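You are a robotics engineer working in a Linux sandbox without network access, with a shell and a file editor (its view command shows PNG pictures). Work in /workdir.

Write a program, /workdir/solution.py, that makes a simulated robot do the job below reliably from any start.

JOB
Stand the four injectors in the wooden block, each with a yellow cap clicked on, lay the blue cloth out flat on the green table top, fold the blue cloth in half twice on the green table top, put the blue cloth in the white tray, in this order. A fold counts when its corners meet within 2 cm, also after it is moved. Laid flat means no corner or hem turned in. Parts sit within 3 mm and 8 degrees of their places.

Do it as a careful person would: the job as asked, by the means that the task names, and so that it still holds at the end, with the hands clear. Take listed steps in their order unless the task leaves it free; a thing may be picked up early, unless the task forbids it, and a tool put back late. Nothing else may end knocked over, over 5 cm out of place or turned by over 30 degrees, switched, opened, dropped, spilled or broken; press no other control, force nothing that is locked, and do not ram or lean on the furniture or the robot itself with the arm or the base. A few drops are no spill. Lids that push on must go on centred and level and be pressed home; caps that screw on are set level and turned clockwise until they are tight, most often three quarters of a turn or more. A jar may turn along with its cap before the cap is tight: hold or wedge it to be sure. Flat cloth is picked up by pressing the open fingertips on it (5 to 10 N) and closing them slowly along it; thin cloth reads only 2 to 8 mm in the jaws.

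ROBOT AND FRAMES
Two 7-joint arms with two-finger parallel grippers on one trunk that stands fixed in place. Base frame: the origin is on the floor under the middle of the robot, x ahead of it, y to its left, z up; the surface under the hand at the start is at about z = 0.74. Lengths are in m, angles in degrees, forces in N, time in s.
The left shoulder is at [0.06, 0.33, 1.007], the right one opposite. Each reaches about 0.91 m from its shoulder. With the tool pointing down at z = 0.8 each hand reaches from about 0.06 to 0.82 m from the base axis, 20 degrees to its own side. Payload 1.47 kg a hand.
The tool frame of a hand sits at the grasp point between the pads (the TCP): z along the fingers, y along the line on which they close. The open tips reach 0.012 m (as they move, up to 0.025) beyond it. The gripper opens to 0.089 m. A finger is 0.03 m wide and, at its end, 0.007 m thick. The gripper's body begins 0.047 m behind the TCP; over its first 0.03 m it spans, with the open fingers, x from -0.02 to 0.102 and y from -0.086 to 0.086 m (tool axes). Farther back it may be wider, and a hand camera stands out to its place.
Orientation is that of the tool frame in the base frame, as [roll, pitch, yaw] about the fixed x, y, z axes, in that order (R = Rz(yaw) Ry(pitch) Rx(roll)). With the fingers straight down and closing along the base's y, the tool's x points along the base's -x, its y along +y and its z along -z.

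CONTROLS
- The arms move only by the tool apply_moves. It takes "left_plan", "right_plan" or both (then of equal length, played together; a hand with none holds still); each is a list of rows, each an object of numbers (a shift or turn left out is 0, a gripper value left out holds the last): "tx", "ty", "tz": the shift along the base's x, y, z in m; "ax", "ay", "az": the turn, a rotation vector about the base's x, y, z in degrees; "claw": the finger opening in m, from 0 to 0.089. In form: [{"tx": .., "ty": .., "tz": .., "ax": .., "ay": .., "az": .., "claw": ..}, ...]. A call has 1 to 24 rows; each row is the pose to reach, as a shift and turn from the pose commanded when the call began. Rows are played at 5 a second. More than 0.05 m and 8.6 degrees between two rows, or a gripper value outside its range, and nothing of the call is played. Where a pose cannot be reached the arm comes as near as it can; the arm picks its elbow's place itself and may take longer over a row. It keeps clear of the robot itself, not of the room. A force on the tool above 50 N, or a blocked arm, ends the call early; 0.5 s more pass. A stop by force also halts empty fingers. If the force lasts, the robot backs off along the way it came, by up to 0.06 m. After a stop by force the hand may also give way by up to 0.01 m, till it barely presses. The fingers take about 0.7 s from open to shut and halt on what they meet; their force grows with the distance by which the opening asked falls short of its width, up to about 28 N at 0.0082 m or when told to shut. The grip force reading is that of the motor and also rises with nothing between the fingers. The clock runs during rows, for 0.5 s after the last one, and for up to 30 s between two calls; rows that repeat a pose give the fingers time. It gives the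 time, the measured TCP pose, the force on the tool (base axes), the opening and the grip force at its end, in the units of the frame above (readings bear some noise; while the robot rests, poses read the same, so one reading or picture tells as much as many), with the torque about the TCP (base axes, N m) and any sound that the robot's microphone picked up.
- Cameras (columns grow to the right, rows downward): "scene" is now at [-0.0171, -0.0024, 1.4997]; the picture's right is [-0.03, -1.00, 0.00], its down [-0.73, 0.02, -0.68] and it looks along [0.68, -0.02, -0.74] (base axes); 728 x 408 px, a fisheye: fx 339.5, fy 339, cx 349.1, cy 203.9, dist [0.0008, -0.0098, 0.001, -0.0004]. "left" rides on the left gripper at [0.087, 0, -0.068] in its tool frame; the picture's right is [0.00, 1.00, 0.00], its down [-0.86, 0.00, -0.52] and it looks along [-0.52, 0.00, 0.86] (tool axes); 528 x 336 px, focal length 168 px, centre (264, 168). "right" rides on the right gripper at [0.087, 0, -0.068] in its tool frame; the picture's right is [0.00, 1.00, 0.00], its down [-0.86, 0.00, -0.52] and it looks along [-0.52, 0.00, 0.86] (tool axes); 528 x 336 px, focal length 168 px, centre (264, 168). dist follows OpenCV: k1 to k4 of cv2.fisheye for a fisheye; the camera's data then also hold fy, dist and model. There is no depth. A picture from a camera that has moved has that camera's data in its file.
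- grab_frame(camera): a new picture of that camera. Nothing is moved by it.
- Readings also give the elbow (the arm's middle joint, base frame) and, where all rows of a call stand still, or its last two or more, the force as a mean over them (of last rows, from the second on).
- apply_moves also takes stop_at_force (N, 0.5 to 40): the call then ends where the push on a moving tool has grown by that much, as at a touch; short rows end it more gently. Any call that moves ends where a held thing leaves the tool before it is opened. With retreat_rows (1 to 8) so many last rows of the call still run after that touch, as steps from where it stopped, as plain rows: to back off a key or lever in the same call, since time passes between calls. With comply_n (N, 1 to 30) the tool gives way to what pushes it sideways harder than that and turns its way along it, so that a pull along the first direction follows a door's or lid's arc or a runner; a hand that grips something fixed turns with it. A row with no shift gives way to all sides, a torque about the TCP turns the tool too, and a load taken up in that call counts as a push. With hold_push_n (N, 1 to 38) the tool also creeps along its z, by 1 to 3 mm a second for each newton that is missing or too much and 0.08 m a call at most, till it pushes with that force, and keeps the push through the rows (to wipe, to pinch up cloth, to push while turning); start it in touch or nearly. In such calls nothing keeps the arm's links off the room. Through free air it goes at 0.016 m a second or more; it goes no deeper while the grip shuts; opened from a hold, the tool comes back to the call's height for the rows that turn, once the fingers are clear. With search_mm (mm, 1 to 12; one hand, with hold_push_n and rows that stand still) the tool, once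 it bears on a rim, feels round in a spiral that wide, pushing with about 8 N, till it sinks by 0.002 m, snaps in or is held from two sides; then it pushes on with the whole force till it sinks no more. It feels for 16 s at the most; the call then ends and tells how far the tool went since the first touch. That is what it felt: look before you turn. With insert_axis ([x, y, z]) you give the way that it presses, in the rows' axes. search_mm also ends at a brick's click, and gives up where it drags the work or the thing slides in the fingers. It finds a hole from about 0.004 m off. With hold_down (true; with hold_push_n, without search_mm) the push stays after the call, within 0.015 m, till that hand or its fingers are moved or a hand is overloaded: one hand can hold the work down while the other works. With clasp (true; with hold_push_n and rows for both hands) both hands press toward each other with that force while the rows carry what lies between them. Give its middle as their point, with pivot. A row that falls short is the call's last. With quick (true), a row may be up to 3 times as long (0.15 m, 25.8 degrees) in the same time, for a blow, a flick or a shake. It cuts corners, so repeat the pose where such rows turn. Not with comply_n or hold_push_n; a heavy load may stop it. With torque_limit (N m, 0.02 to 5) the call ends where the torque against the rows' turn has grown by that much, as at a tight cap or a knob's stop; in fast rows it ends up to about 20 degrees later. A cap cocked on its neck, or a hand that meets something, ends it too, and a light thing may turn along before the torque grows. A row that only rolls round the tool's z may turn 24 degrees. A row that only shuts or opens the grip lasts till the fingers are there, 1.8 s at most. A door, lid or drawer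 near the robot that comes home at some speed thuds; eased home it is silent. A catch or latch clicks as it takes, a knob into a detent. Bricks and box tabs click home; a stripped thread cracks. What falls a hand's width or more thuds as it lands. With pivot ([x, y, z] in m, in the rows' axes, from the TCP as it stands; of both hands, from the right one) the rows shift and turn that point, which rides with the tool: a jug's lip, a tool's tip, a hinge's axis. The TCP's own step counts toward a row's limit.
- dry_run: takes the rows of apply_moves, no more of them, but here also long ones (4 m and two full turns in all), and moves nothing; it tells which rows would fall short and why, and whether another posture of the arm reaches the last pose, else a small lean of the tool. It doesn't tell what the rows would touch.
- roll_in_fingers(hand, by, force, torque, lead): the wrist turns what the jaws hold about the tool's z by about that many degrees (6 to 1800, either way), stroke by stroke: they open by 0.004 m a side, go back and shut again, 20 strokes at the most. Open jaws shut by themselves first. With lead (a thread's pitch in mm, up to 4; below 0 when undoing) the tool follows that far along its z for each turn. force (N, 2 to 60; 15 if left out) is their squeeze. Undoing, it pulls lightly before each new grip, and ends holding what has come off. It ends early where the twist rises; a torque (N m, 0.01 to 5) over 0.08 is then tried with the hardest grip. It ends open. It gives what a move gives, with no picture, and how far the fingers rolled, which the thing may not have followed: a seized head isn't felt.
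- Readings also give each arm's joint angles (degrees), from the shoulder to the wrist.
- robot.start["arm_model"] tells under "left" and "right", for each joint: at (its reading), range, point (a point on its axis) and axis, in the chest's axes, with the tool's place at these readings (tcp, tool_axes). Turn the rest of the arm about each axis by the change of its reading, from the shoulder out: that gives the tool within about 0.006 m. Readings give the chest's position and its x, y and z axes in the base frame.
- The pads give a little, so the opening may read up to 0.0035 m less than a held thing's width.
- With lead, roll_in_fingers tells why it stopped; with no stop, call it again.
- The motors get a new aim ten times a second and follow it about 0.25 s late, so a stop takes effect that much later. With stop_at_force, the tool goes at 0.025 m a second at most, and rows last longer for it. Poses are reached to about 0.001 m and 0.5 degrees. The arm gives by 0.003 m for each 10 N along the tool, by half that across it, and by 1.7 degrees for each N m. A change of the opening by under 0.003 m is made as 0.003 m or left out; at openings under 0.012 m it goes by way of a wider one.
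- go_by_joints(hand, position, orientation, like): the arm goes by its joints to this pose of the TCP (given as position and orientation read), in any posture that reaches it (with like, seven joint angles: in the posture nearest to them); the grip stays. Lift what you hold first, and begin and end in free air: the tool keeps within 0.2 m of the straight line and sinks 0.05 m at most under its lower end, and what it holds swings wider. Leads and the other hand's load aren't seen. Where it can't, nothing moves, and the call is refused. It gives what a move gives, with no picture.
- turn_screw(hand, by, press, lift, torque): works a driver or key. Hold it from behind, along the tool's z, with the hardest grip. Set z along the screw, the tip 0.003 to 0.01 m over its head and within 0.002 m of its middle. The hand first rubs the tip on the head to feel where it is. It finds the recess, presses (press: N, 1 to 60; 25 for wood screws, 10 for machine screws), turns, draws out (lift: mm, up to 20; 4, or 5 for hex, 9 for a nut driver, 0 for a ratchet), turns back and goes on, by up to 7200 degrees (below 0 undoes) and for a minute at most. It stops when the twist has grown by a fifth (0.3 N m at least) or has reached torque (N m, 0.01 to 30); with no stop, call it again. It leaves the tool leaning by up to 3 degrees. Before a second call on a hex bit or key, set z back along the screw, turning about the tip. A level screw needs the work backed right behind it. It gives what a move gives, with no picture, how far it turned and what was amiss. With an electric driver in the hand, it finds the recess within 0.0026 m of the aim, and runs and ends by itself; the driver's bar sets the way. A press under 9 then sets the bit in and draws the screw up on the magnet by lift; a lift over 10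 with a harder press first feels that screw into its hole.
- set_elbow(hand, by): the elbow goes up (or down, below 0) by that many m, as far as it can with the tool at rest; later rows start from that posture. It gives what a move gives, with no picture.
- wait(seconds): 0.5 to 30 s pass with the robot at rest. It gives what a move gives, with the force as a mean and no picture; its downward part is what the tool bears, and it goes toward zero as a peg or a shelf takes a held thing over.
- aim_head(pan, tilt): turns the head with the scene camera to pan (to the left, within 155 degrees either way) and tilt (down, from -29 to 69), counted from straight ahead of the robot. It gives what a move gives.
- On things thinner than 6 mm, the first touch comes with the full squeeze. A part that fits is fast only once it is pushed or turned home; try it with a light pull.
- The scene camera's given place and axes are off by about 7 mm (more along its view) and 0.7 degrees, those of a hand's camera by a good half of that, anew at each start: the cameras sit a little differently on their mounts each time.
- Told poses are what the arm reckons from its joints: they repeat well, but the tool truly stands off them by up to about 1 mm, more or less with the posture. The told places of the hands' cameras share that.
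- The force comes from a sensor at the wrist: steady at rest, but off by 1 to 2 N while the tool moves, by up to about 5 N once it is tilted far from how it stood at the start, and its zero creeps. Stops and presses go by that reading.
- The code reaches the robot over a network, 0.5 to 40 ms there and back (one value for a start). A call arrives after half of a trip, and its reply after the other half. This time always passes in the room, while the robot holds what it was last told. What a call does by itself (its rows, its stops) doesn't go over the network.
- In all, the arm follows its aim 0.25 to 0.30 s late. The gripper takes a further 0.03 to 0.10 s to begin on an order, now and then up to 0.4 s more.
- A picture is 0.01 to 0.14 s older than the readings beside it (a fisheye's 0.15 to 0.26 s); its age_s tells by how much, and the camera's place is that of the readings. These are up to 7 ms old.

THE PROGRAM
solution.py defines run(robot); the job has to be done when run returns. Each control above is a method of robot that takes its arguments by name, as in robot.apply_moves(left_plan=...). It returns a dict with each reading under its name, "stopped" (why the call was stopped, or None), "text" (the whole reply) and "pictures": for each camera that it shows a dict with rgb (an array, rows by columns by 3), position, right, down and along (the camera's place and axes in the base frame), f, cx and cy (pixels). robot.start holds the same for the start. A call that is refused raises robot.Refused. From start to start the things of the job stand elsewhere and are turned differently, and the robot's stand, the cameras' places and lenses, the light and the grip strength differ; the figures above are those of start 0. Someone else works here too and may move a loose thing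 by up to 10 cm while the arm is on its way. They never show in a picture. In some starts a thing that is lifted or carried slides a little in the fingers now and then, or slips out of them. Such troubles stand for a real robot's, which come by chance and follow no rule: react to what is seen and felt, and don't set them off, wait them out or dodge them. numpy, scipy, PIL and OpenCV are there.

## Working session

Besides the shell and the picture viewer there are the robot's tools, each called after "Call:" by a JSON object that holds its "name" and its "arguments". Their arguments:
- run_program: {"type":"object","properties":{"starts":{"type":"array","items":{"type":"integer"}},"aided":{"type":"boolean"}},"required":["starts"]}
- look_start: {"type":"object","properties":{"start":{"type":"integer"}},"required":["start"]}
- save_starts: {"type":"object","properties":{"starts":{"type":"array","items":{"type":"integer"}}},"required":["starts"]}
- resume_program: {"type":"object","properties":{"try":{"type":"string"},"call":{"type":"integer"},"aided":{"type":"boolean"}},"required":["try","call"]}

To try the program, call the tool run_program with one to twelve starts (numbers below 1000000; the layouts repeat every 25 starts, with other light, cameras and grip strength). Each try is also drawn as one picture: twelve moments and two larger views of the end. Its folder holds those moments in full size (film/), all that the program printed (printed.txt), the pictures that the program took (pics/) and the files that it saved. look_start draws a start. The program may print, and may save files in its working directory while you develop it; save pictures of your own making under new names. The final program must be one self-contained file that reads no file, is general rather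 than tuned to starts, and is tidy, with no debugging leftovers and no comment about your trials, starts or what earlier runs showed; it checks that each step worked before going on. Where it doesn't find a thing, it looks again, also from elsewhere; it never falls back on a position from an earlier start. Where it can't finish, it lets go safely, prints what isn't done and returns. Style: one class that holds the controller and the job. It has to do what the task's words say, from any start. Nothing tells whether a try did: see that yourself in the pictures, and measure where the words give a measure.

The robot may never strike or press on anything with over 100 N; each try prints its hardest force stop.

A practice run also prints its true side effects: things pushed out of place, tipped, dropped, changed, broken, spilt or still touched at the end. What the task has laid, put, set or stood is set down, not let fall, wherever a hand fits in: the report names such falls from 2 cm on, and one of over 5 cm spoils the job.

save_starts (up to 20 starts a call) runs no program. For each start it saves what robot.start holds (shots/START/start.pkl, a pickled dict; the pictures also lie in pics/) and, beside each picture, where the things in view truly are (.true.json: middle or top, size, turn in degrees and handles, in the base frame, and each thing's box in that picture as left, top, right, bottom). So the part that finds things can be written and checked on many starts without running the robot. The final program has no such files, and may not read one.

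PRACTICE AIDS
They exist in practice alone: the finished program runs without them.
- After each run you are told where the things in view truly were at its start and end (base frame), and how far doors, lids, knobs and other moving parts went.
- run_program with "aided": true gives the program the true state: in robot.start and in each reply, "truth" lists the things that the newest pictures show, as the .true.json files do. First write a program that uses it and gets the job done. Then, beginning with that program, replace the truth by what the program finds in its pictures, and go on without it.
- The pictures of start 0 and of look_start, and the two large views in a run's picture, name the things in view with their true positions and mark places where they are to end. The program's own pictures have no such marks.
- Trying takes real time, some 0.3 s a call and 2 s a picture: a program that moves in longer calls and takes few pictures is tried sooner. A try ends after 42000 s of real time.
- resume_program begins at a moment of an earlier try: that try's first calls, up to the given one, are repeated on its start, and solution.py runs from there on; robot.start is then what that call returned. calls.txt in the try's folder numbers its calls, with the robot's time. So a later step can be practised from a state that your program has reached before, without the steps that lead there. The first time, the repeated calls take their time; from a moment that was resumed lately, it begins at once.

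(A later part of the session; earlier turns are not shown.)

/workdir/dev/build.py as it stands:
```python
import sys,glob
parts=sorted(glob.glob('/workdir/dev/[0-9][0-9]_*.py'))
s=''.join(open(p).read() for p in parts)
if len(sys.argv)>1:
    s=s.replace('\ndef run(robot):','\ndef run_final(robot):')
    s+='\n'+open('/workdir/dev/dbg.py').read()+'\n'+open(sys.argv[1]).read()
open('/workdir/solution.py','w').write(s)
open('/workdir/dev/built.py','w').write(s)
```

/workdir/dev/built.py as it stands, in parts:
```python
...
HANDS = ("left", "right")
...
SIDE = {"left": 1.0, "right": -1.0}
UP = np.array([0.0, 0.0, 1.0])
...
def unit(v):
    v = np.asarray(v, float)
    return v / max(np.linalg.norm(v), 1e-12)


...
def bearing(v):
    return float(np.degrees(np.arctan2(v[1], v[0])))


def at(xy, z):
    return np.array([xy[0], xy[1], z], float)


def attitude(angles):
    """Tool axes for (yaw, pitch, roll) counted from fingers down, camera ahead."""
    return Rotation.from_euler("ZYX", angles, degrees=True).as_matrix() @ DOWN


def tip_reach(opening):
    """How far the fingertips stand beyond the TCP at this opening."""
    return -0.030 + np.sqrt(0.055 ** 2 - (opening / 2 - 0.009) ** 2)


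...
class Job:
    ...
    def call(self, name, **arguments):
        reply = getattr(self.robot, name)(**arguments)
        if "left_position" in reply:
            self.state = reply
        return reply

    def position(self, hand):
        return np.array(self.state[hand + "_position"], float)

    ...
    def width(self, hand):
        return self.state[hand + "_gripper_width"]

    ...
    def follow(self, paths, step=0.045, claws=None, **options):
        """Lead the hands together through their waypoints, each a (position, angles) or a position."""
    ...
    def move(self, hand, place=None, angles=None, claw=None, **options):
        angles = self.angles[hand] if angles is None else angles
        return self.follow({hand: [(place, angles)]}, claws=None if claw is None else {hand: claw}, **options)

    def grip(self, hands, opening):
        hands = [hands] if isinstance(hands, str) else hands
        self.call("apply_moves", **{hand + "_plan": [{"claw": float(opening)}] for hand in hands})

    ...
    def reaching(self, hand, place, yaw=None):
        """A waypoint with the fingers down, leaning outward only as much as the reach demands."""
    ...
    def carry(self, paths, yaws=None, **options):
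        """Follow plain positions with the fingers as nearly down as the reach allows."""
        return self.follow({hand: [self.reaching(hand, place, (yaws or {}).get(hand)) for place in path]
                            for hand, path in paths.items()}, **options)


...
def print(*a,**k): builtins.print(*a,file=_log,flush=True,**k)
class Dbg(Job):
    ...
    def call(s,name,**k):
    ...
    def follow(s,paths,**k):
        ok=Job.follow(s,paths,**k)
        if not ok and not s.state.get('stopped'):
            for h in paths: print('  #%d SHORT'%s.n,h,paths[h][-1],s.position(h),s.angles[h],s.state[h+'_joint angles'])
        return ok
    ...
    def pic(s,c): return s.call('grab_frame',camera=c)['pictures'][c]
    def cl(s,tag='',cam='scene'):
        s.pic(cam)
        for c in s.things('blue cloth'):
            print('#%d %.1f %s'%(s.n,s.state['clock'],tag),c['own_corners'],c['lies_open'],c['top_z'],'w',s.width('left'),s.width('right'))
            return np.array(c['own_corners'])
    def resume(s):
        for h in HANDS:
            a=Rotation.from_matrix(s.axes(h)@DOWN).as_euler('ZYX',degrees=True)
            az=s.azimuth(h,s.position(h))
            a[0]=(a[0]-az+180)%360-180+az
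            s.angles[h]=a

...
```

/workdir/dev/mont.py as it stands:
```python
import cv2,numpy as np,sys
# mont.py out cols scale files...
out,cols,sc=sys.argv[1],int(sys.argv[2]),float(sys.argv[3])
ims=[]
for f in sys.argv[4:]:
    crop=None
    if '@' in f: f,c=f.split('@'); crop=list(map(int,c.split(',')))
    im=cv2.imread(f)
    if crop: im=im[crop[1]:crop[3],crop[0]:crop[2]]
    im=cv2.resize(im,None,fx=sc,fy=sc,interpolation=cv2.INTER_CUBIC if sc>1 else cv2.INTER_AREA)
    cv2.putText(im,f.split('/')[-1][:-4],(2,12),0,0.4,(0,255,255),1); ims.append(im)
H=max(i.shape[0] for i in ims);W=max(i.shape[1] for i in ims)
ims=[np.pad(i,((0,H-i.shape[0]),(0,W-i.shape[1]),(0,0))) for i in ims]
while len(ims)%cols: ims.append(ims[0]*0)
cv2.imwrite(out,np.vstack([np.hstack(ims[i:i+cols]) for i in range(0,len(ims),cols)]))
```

View /tmp/a.png

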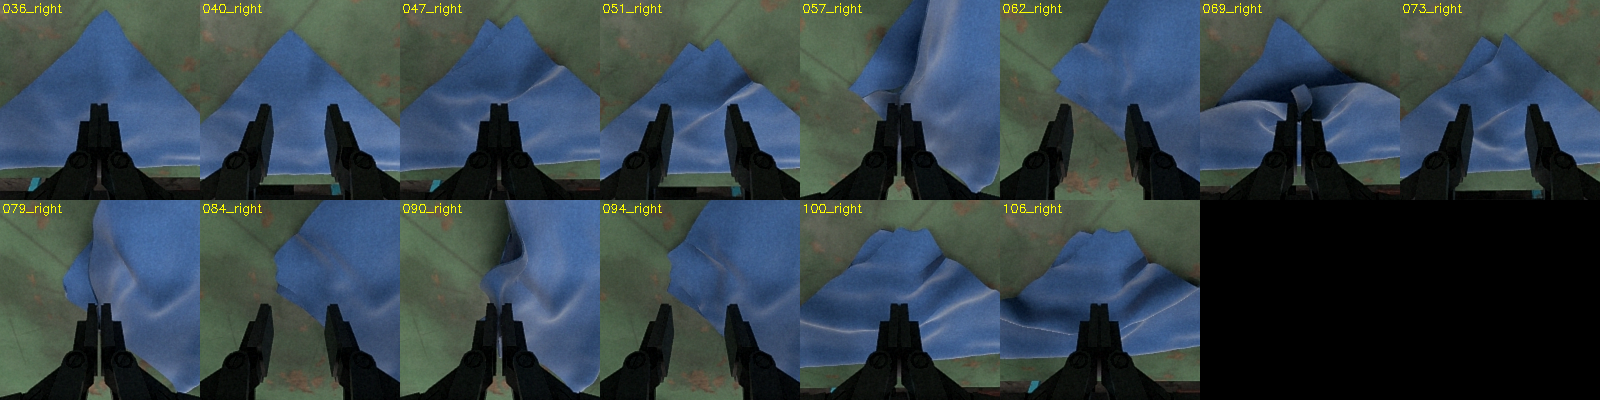

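```bash
cd /workdir; cat > dev/ecommon.py <<'E'
def pin(j,P,Y,op=0.04,F=7):
    j.carry({h:[at(p,max(0.80,j.position(h)[2]-0.15)),at(p,0.74+tip_reach(op)+0.003)] for h,p in P.items()},Y,claws={h:op for h in P})
    t=j.state['clock']
    j.call('apply_moves',**{h+'_plan':[{}]*3 for h in P},hold_push_n=F); t1=j.state['clock']
    ws=list(np.arange(op-0.007,0.0125,-0.007))
    j.call('apply_moves',**{h+'_plan':[{'claw':w,'tx':0.0002*(i%2*2-1)} for i,w in enumerate(ws)]+[{'claw':0}] for h in P},hold_push_n=F); t2=j.state['clock']
    print('   #%d t %.1f %.1f'%(j.n,t1-t,t2-t1),[(j.position(h),j.width(h),j.state[h+'_grasp_force']) for h in P])
def look(j,cx,cy,tag):
    j.follow({'left':[j.position('left')+[0,0,0.05],j.reaching('left',[cx-.05,cy+0.4,1.0],0)],'right':[j.position('right')+[0,0,0.05],([cx-0.1,cy,0.94],(0,-28,0))]}); return j.cl(tag,'right')
E
cat dev/ecommon.py > dev/e3.py; cat >> dev/e3.py <<'E'
def run(robot):
    j=Dbg(robot); j.resume(); t0=time.time()
    k=j.cl('start'); cx,cy=0.48,-0.065
    far=sorted(np.argsort(-k[:,0])[:2],key=lambda i:-k[i][1]); m=k.mean(0)
    Y={'left':90,'right':-90}; w=0.136
    pin(j,{h:k[i]+[-0.008,-0.016*SIDE[h],0] for h,i in zip(HANDS,far)},Y)
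    j.carry({h:[[cx+.05,cy+w*SIDE[h],0.98],[cx-.11,cy+w*SIDE[h],1.08]] for h in HANDS},Y); k=j.cl('sq2'); print(j.position('left'),j.position('right'))
    j.carry({h:[[cx-.08,cy+w*SIDE[h],1.0],[cx+.06,cy+w*SIDE[h],0.85],[cx+.17,cy+w*SIDE[h],0.79],[cx+.18,cy+w*SIDE[h],0.768]] for h in HANDS},Y,step=0.035)
    j.grip(HANDS,0.04)
    k=look(j,cx+.03,cy,'flat2')
    near=sorted(np.argsort(k[:,0])[:2],key=lambda i:-k[i][1])
    P={h:k[i]+[0.008,-0.016*SIDE[h],0] for h,i in zip(HANDS,near)}
    G={h:k[i]+[0.0,-0.016*SIDE[h],0] for h,i in zip(HANDS,far)}
    pin(j,P,Y)
    path={h:[at(P[h]+(G[h]-P[h])*s,0.765+z) for s,z in [(0.03,0.04),(0.2,0.095),(0.5,0.12)]] for h in HANDS}
    j.carry(path,Y,step=0.035); k=j.cl('mid'); print(j.position('left'),j.position('right'))
    path={h:[at(P[h]+(G[h]-P[h])*s,0.765+z) for s,z in [(0.8,0.08),(0.97,0.035),(1,0.004)]] for h in HANDS}
    j.carry(path,Y,step=0.03)
    j.grip(HANDS,0.04)
    k=look(j,cx+.08,cy,'fold1')
    print(time.time()-t0)
E
python3 dev/build.py dev/e3.py
```

```text
(no output)
```

Call:
{"name": "resume_program", "arguments": {"try": "007_start5", "call": 36, "aided": true}}

```text
start 5: the program ran to its end; ended at 117 s after 19 calls; force stops 0; side effects: none; picture: runs/010_start5/film.png
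truly, at the start (base frame, m): tested injector middle [0.57, 0.344, 0.802], turned -90.0 degrees; tested injector middle [0.57, 0.298, 0.802], turned -90.0 degrees; tested injector middle [0.57, 0.252, 0.802], turned -90.0 degrees; tested injector middle [0.57, 0.206, 0.802], turned -90.0 degrees; yellow dust cap middle [0.357, 0.352, 0.759], turned 44.0 degrees; yellow dust cap middle [0.392, 0.323, 0.759], turned -179.0 degrees; yellow dust cap middle [0.358, 0.251, 0.759], turned -65.0 degrees; yellow dust cap middle [0.534, 0.341, 0.759], turned -178.0 degrees; blue cloth middle [0.465, -0.365, 0.757], its own corners [[0.594, -0.367, 0.741], [0.509, -0.435, 0.741], [0.407, -0.371, 0.741], [0.472, -0.238, 0.741]], 30% lying open; green table top top [0.67, 0.09, 0.74], turned -90.0 degrees; cloth tray top [0.754, 0.264, 0.744], turned -95.0 degrees; carrying block middle [0.472, 0.275, 0.777], turned -90.0 degrees; injector board middle [0.48, 0.275, 0.77], turned -90.0 degrees
truly, at the end (base frame, m): tested injector middle [0.569, 0.344, 0.802], turned -90.0 degrees; tested injector middle [0.569, 0.298, 0.802], turned -90.0 degrees; tested injector middle [0.569, 0.252, 0.802], turned -90.0 degrees; tested injector middle [0.567, 0.206, 0.802], turned -88.0 degrees; yellow dust cap middle [0.356, 0.353, 0.759], turned 44.0 degrees; yellow dust cap middle [0.391, 0.324, 0.759], turned -179.0 degrees; yellow dust cap middle [0.356, 0.252, 0.759], turned -65.0 degrees; yellow dust cap middle [0.533, 0.341, 0.759], turned -179.0 degrees; blue cloth middle [0.612, -0.076, 0.743], its own corners [[0.656, -0.237, 0.741], [0.689, -0.227, 0.741], [0.712, 0.073, 0.741], [0.676, 0.078, 0.741]], 54% lying open; green table top top [0.67, 0.09, 0.74], turned -90.0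 degrees; cloth tray top [0.754, 0.264, 0.744], turned -95.0 degrees; carrying block middle [0.471, 0.275, 0.777], turned -90.0 degrees; injector board middle [0.478, 0.275, 0.77], turned -90.0 degrees; orange t-shirt middle [0.463, 0.555, 0.783], its own corners (two of the hem, then the upper outer ends) [[0.344, 0.555, 0.749], [0.502, 0.571, 0.745], [0.364, 0.44, 0.756], [0.385, 0.636, 0.749]], the middle of its top edge [0.591, 0.484, 0.746], 14% lying open; laundry tray middle [0.47, 0.547, 0.762], turned -90.0 degrees; red peg middle [0.685, -0.255, 0.746], turned -4.0 degrees
```

```bash
cd /workdir; d=$(ls -d runs/* | tail -1); cat $d/log.txt | cut -c1-230; tail -1 $d/calls.txt; python3 dev/mont.py /tmp/a.png 4 1 $(ls $d/pics/*.png | tail -n 4| sed 's/$/@100,0,500,300/')
```

```text
#1 71.4 start [[0.656, -0.186, 0.741], [0.362, -0.199, 0.762], [0.37, 0.077, 0.753], [0.597, 0.125, 0.741]] 0.9 0.765 w 0.0405 0.0401
   #4 t 1.2 6.7 [(array([0.5897, 0.1073, 0.767 ]), 0.0029, 13.5), (array([ 0.6491, -0.1692,  0.7657]), 0.0011, 5.8)]
#6 85.8 sq2 [[0.365, -0.219, 1.038], [0.342, -0.212, 0.785], [0.317, 0.089, 0.775], [0.369, 0.086, 1.05]] 0.19 1.064 w 0.0029 0.0011
[0.3683 0.0726 1.0766] [ 0.3679 -0.2018  1.0751]
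#10 95.3 flat2 [[0.663, -0.226, 0.748], [0.389, -0.214, 0.761], [0.377, 0.094, 0.744], [0.678, 0.084, 0.741]] 0.95 0.761 w 0.0395 0.0401
   #13 t 1.1 7.1 [(array([0.3868, 0.0765, 0.7668]), 0.0025, 21.4), (array([ 0.3987, -0.1969,  0.7656]), 0.0029, 11.7)]
#15 109.5 mid [[0.659, -0.235, 0.745], [0.53, -0.203, 0.886], [0.53, 0.081, 0.871], [0.671, 0.08, 0.741]] 0.53 0.886 w 0.0025 0.0029
[0.53   0.0735 0.8811] [ 0.5287 -0.2047  0.8811]
#19 116.7 fold1 [[0.656, -0.237, 0.741], [0.689, -0.227, 0.741], [0.712, 0.073, 0.741], [0.676, 0.078, 0.741]] 0.54 0.754 w 0.0405 0.0395
104.62248754501343
55 116.7 s grab_frame
```

View /tmp/a.png

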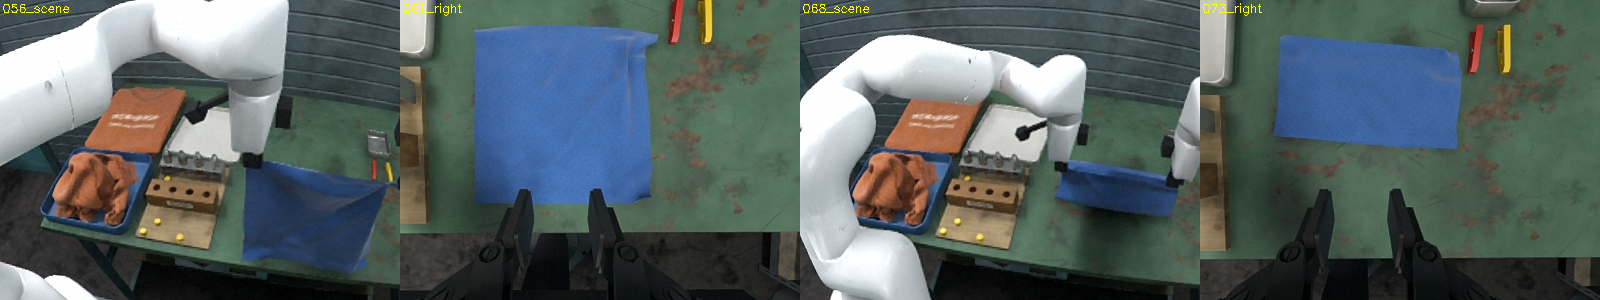

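```bash
cd /workdir
cat dev/ecommon.py > dev/e3.py; cat >> dev/e3.py <<'E'
def run(robot):
    j=Dbg(robot); j.resume(); t0=time.time()
    cx,cy=0.48,-0.065;Y={'left':90,'right':-90}
    G={'left':np.array([0.671-0.03,0.080-0.016,0]),'right':np.array([0.659-0.03,-0.235+0.018,0])}
    j.carry({h:[at(G[h]-[0.04,0,0],0.84),at(G[h]-[0.005,0,0],0.8),at(G[h],0.769)] for h in HANDS},Y,step=0.03)
    j.grip(HANDS,0.04)
    k=look(j,cx+.08,cy,'fold1')
    h='right'
    for inset,op,F in [(0.008,0.04,7),(0.015,0.06,7),(0.0,0.06,7),(0.025,0.085,7),(0.03,0.04,12),(0.05,0.085,7)]:
        e=(k[0]+k[1])/2; d=unit(at(k[2]+k[3]-k[0]-k[1],0)); s=np.cross(UP,d)
        p=e+s*0.078+d*inset
        pin(j,{h:p},{h:bearing(d)-90},op,F)
        j.move(h,at(p+d*0.04,0.85),step=0.03)
        k1=j.cl('','scene'); j.pic(h)
        print('PINCH',inset,op,F,j.width(h),'z',k1[[0,1],2])
        j.move(h,at(p+d*(op/2-0.005),0.74+0.025+0.005),step=0.02)
        j.grip(h,op)
        j.move(h,at(p,0.85),step=0.03)
        k2=j.cl('',h); print('   after',np.round(k2-k,3).tolist()); k=k2
    for x in [.16,.14,.13,.12,.11,.10]:
      for ya,yb in [(-180,0),(-135,45),(-135,-45),(-90,-90),(90,-90),(135,-45)]:
        pass
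    print(time.time()-t0)
E
python3 dev/build.py dev/e3.py
```

```text
(no output)
```

Call:
{"name": "resume_program", "arguments": {"try": "010_start5", "call": 51, "aided": true}}

```text
start 5: the program ran to its end; ended at 193 s after 64 calls; force stops 0; side effects: none; picture: runs/011_start5/film.png
truly, at the start (base frame, m): tested injector middle [0.57, 0.344, 0.802], turned -90.0 degrees; tested injector middle [0.57, 0.298, 0.802], turned -90.0 degrees; tested injector middle [0.57, 0.252, 0.802], turned -90.0 degrees; tested injector middle [0.57, 0.206, 0.802], turned -90.0 degrees; yellow dust cap middle [0.357, 0.352, 0.759], turned 44.0 degrees; yellow dust cap middle [0.392, 0.323, 0.759], turned -179.0 degrees; yellow dust cap middle [0.358, 0.251, 0.759], turned -65.0 degrees; yellow dust cap middle [0.534, 0.341, 0.759], turned -178.0 degrees; blue cloth middle [0.465, -0.365, 0.757], its own corners [[0.594, -0.367, 0.741], [0.509, -0.435, 0.741], [0.407, -0.371, 0.741], [0.472, -0.238, 0.741]], 30% lying open; green table top top [0.67, 0.09, 0.74], turned -90.0 degrees; cloth tray top [0.754, 0.264, 0.744], turned -95.0 degrees; carrying block middle [0.472, 0.275, 0.777], turned -90.0 degrees; injector board middle [0.48, 0.275, 0.77], turned -90.0 degrees
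truly, at the end (base frame, m): tested injector middle [0.569, 0.344, 0.802], turned -90.0 degrees; tested injector middle [0.569, 0.298, 0.802], turned -90.0 degrees; tested injector middle [0.569, 0.252, 0.802], turned -90.0 degrees; tested injector middle [0.567, 0.206, 0.802], turned -88.0 degrees; yellow dust cap middle [0.356, 0.353, 0.759], turned 44.0 degrees; yellow dust cap middle [0.391, 0.324, 0.759], turned -179.0 degrees; yellow dust cap middle [0.356, 0.252, 0.759], turned -65.0 degrees; yellow dust cap middle [0.533, 0.341, 0.759], turned -179.0 degrees; blue cloth middle [0.587, -0.025, 0.757], its own corners [[0.672, -0.107, 0.741], [0.578, -0.011, 0.795], [0.671, 0.017, 0.741], [0.64, -0.02, 0.741]], 20% lying open; green table top top [0.67, 0.09, 0.74], turned -90.0 degrees; cloth tray top [0.754, 0.264, 0.744], turned -95.0 degrees; carrying block middle [0.471, 0.275, 0.777], turned -90.0 degrees; injector board middle [0.478, 0.275, 0.77], turned -90.0 degrees; red peg middle [0.685, -0.255, 0.746], turned -4.0 degrees; orange t-shirt middle [0.463, 0.555, 0.783], its own corners (two of the hem, then the upper outer ends) [[0.344, 0.555, 0.749], [0.502, 0.571, 0.745], [0.364, 0.44, 0.756], [0.385, 0.636, 0.749]], the middle of its top edge [0.591, 0.484, 0.746], 14% lying open; yellow peg middle [0.685, -0.305, 0.746], turned 5.0 degrees
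```

```bash
cd /workdir; d=$(ls -d runs/* | tail -1); grep -v '^#[0-9]* [0-9.]*  ' $d/log.txt | cut -c1-200; tail -1 $d/calls.txt; python3 dev/mont.py /tmp/a.png 6 1 $(ls $d/pics/*_scene.png | tail -n 6| sed 's/$/@320,40,580,280/') $(ls $d/pics/*_right.png | tail -n 12| sed 's/$/@134,40,394,280/')
```

```text
#4 116.2 fold1 [[0.676, -0.233, 0.744], [0.608, -0.209, 0.77], [0.66, 0.074, 0.769], [0.687, 0.077, 0.741]] 0.46 0.77 w 0.0405 0.0395
   #7 t 1.2 1.9 [(array([ 0.5675, -0.2042,  0.7671]), 0.0036, 27.6)]
PINCH 0.008 0.04 7 0.0036 z [0.741 0.845]
   after [[-0.03, -0.014, -0.003], [-0.004, -0.013, 0.013], [-0.001, -0.015, 0.002], [-0.011, -0.014, 0.0]]
   #17 t 1.2 3.1 [(array([ 0.5515, -0.2082,  0.7661]), 0.0032, 27.6)]
PINCH 0.015 0.06 7 0.0032 z [0.778 0.819]
   after [[-0.017, 0.006, 0.001], [-0.041, 0.103, -0.04], [-0.002, 0.005, 0.0], [-0.001, 0.006, 0.0]]
   #27 t 1.2 2.9 [(array([ 0.5238, -0.157 ,  0.7659]), 0.004, 25.9)]
PINCH 0.0 0.06 7 0.004 z [0.741 0.781]
   after [[-0.02, -0.001, -0.001], [0.007, 0.035, 0.0], [-0.004, -0.005, 0.001], [-0.004, -0.005, 0.0]]
   #37 t 1.1 9.2 [(array([ 0.5251, -0.1138,  0.7662]), 0.0047, 3.8)]
  #38 SHORT right (array([ 0.5352, -0.0772,  0.85  ]), array([-17.8973,   0.    ,   0.    ])) [ 0.5327 -0.0788  0.844 ] [-17.8973   0.       0.    ] [28.1, 21.3, 0.0, 110.3, -0.2, 49.2, 46.2]
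PINCH 0.025 0.085 7 0.0029 z [0.741 0.795]
   after [[-0.015, 0.024, 0.006], [-0.021, 0.031, 0.009], [-0.015, -0.015, -0.001], [-0.017, -0.017, 0.0]]
   #47 t 1.1 2.9 [(array([ 0.5136, -0.0764,  0.7663]), 0.0029, 28.1)]
  #48 SHORT right (array([ 0.526 , -0.0411,  0.85  ]), array([-22.3722,   0.    ,   0.    ])) [ 0.5227 -0.0423  0.8426] [-22.3722   0.       0.    ] [31.1, 23.0, 0.8, 108.0, -0.2, 49.8, 54.3]
PINCH 0.03 0.04 12 0.0025 z [0.741 0.822]
   after [[0.057, 0.035, -0.006], [0.019, 0.019, 0.02], [0.036, -0.007, -0.03], [-0.002, 0.0, 0.0]]
   #57 t 1.1 5.2 [(array([ 0.5532, -0.0336,  0.768 ]), 0.0051, 19.0)]
PINCH 0.05 0.085 7 0.0047 z [0.749 0.866]
  #63 SHORT right (array([ 0.5528, -0.0353,  0.85  ]), array([-19.5694,   0.    ,   0.    ])) [ 0.5516 -0.0364  0.8423] [-19.5694   0.       0.    ] [29.7, 27.6, 1.2, 100.9, -0.4, 51.9, 50.7]
   after [[0.021, 0.076, 0.0], [0.01, 0.023, 0.023], [-0.003, -0.02, 0.0], [-0.012, -0.067, 0.0]]
330.4400644302368
115 192.5 s grab_frame
```

View /tmp/a.png

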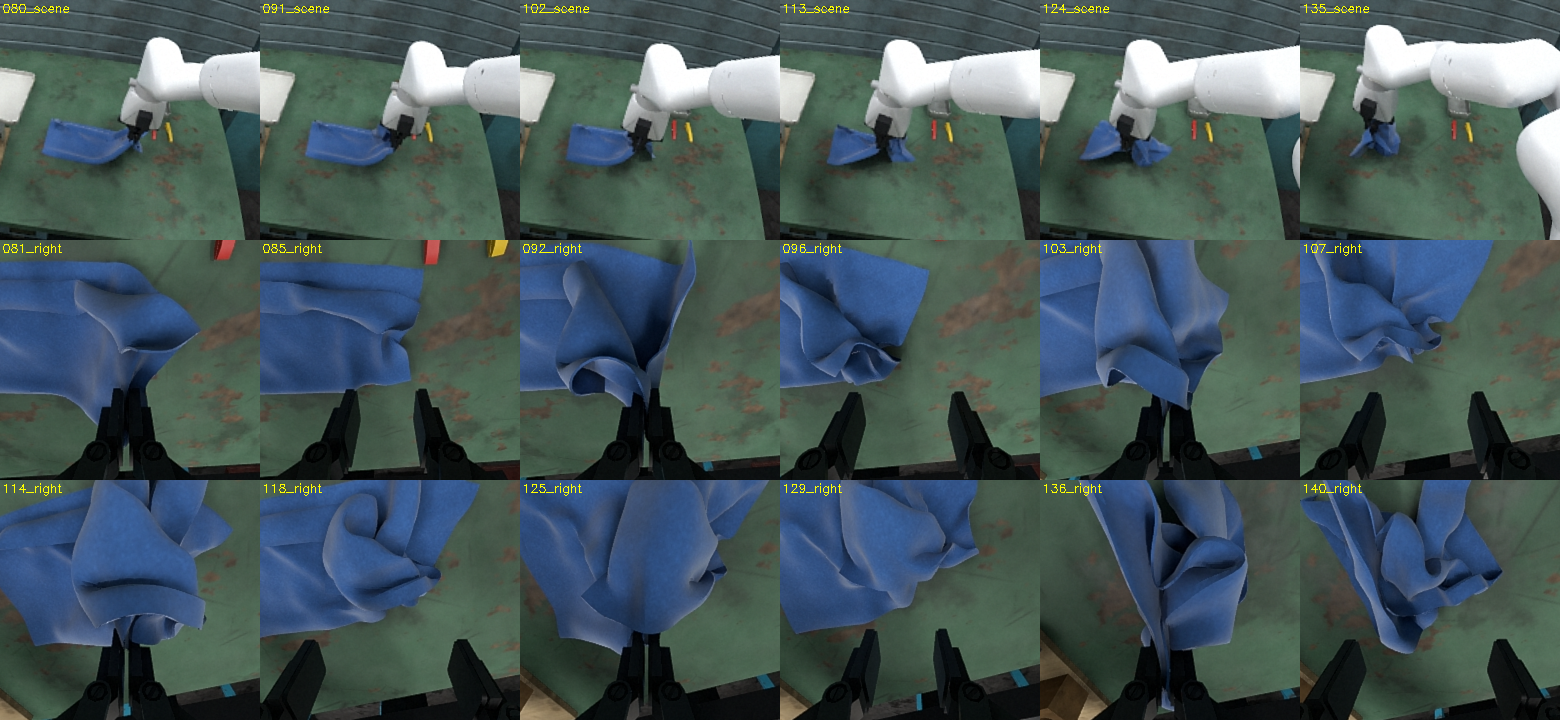

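```bash
cd /workdir; cat dev/ecommon.py > dev/e3.py; cat >> dev/e3.py <<'E'
def run(robot):
    j=Dbg(robot); j.resume(); t0=time.time()
    cx,cy=0.48,-0.065;Y={'left':90,'right':-90}
    def pics(t): j.pic('left'); j.cl(t,'right')
    pics('mid')
    G={'left':np.array([0.671-0.028,0.080-0.016,0]),'right':np.array([0.659-0.028,-0.235+0.018,0])}
    def tipto(h,p,lean):
        a=np.array([Y[h],0,lean*SIDE[h]]); R=attitude(a)
        return (p-R[:,2]*0.025,a)
    L={'left':0,'right':40}; Z={'left':0.745,'right':0.755}
    print(attitude([-90,0,-40])[:,2])
    j.follow({h:[tipto(h,at(G[h]-[0.04,0,0],0.815),L[h]/2),tipto(h,at(G[h]-[0.005,0,0],0.775),L[h]),tipto(h,at(G[h],Z[h]),L[h])] for h in HANDS},step=0.03)
    pics('down')
    j.grip(HANDS,0.03); pics('open')
    j.follow({h:[j.position(h)+[0.025,0,0.0]] for h in HANDS},step=0.02); pics('out')
    j.follow({h:[j.position(h)+[0.02,0,0.04]] for h in HANDS},step=0.02); pics('up')
    print(time.time()-t0)
E
python3 dev/build.py dev/e3.py
```

```text
(no output)
```

Call:
{"name": "resume_program", "arguments": {"try": "010_start5", "call": 51, "aided": true}}

```text
start 5: the program ran to its end; ended at 115 s after 14 calls; force stops 0; side effects: none; picture: runs/012_start5/film.png
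truly, at the start (base frame, m): tested injector middle [0.57, 0.344, 0.802], turned -90.0 degrees; tested injector middle [0.57, 0.298, 0.802], turned -90.0 degrees; tested injector middle [0.57, 0.252, 0.802], turned -90.0 degrees; tested injector middle [0.57, 0.206, 0.802], turned -90.0 degrees; yellow dust cap middle [0.357, 0.352, 0.759], turned 44.0 degrees; yellow dust cap middle [0.392, 0.323, 0.759], turned -179.0 degrees; yellow dust cap middle [0.358, 0.251, 0.759], turned -65.0 degrees; yellow dust cap middle [0.534, 0.341, 0.759], turned -178.0 degrees; blue cloth middle [0.465, -0.365, 0.757], its own corners [[0.594, -0.367, 0.741], [0.509, -0.435, 0.741], [0.407, -0.371, 0.741], [0.472, -0.238, 0.741]], 30% lying open; green table top top [0.67, 0.09, 0.74], turned -90.0 degrees; cloth tray top [0.754, 0.264, 0.744], turned -95.0 degrees; carrying block middle [0.472, 0.275, 0.777], turned -90.0 degrees; injector board middle [0.48, 0.275, 0.77], turned -90.0 degrees
truly, at the end (base frame, m): tested injector middle [0.569, 0.344, 0.802], turned -90.0 degrees; tested injector middle [0.569, 0.298, 0.802], turned -90.0 degrees; tested injector middle [0.569, 0.252, 0.802], turned -90.0 degrees; tested injector middle [0.567, 0.206, 0.802], turned -88.0 degrees; blue cloth middle [0.599, -0.078, 0.744], its own corners [[0.66, -0.235, 0.747], [0.575, -0.205, 0.765], [0.655, 0.063, 0.766], [0.672, 0.08, 0.741]], 47% lying open; green table top top [0.67, 0.09, 0.74], turned -90.0 degrees; cloth tray top [0.754, 0.264, 0.744], turned -95.0 degrees; red peg middle [0.685, -0.255, 0.746], turned -4.0 degrees; yellow peg middle [0.685, -0.305, 0.746], turned 5.0 degrees; peg tin middle [0.795, -0.275, 0.755], turned 0.0 degrees; white tray middle [0.754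, 0.264, 0.751], turned -95.0 degrees; injector board middle [0.478, 0.275, 0.77], turned -90.0 degrees; carrying block middle [0.471, 0.275, 0.777], turned -90.0 degrees
```

```bash
cd /workdir; d=$(ls -d runs/* | tail -1); cat $d/log.txt | cut -c1-200; tail -1 $d/calls.txt; python3 dev/mont.py /tmp/a.png 5 1.5 $(ls $d/pics/*_left.png | tail -n 5| sed 's/$/@154,90,374,260/') $(ls $d/pics/*_right.png | tail -n 5| sed 's/$/@154,90,374,260/')
```

```text
#2 109.5 mid [[0.659, -0.235, 0.745], [0.53, -0.203, 0.887], [0.53, 0.082, 0.871], [0.671, 0.08, 0.741]] 0.53 0.887 w 0.0025 0.0029
[-0.6428 -0.     -0.766 ]
  #3 TEXT right hand out of reach, approached as far as the arm can: row 6 (row 6: the arm is stretched; short by 0.021 m and 7.0 degrees)
  #3 SHORT left (array([0.643, 0.064, 0.77 ]), array([90.,  0.,  0.])) [0.6381 0.0644 0.8007] [90.  0.  0.] [3.0, 47.2, 29.8, 82.2, -25.3, 57.5, 128.7]
  #3 SHORT right (array([ 0.6471, -0.217 ,  0.7742]), array([-90.,   0., -40.])) [ 0.6257 -0.217   0.8084] [-90.       0.     -33.3333] [9.4, 72.7, -1.8, 28.1, 6.9, 112.1, 98.8]
#5 111.5 down [[0.659, -0.235, 0.745], [0.629, -0.216, 0.813], [0.638, 0.072, 0.79], [0.671, 0.08, 0.741]] 0.47 0.813 w 0.0025 0.0029
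#8 112.5 open [[0.66, -0.235, 0.747], [0.575, -0.205, 0.765], [0.655, 0.063, 0.766], [0.672, 0.08, 0.741]] 0.47 0.766 w 0.0304 0.0296
  #9 TEXT right hand out of reach, approached as far as the arm can: row 1 (row 1: the arm is stretched; short by 0.012 m and 0.0 degrees)
  #9 SHORT left [0.6624 0.0651 0.8003] [0.6501 0.0654 0.7999] [90.  0.  0.] [3.8, 49.1, 29.3, 78.8, -25.7, 58.6, 128.0]
  #9 SHORT right [ 0.6513 -0.2171  0.8087] [ 0.6265 -0.2169  0.8087] [-90.       0.     -33.3333] [9.3, 73.2, -1.7, 27.2, 6.9, 112.4, 98.9]
#11 113.7 out [[0.66, -0.235, 0.747], [0.575, -0.205, 0.765], [0.655, 0.063, 0.766], [0.672, 0.08, 0.741]] 0.47 0.766 w 0.0304 0.0296
  #12 TEXT right hand out of reach, approached as far as the arm can: row 1 (row 1: the arm is stretched; short by 0.014 m and 0.0 degrees)
  #12 SHORT left [0.6701 0.0654 0.8399] [0.6569 0.0655 0.8132] [90.  0.  0.] [4.4, 49.4, 29.1, 75.5, -25.0, 61.5, 127.0]
  #12 SHORT right [ 0.6465 -0.2169  0.8487] [ 0.6263 -0.2167  0.8107] [-90.       0.     -33.3333] [9.3, 72.5, -1.8, 28.1, 6.9, 112.1, 98.8]
#14 114.8 up [[0.66, -0.235, 0.747], [0.575, -0.205, 0.765], [0.655, 0.063, 0.766], [0.672, 0.08, 0.741]] 0.47 0.766 w 0.0304 0.0296
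19.222307920455933
65 114.8 s grab_frame
```

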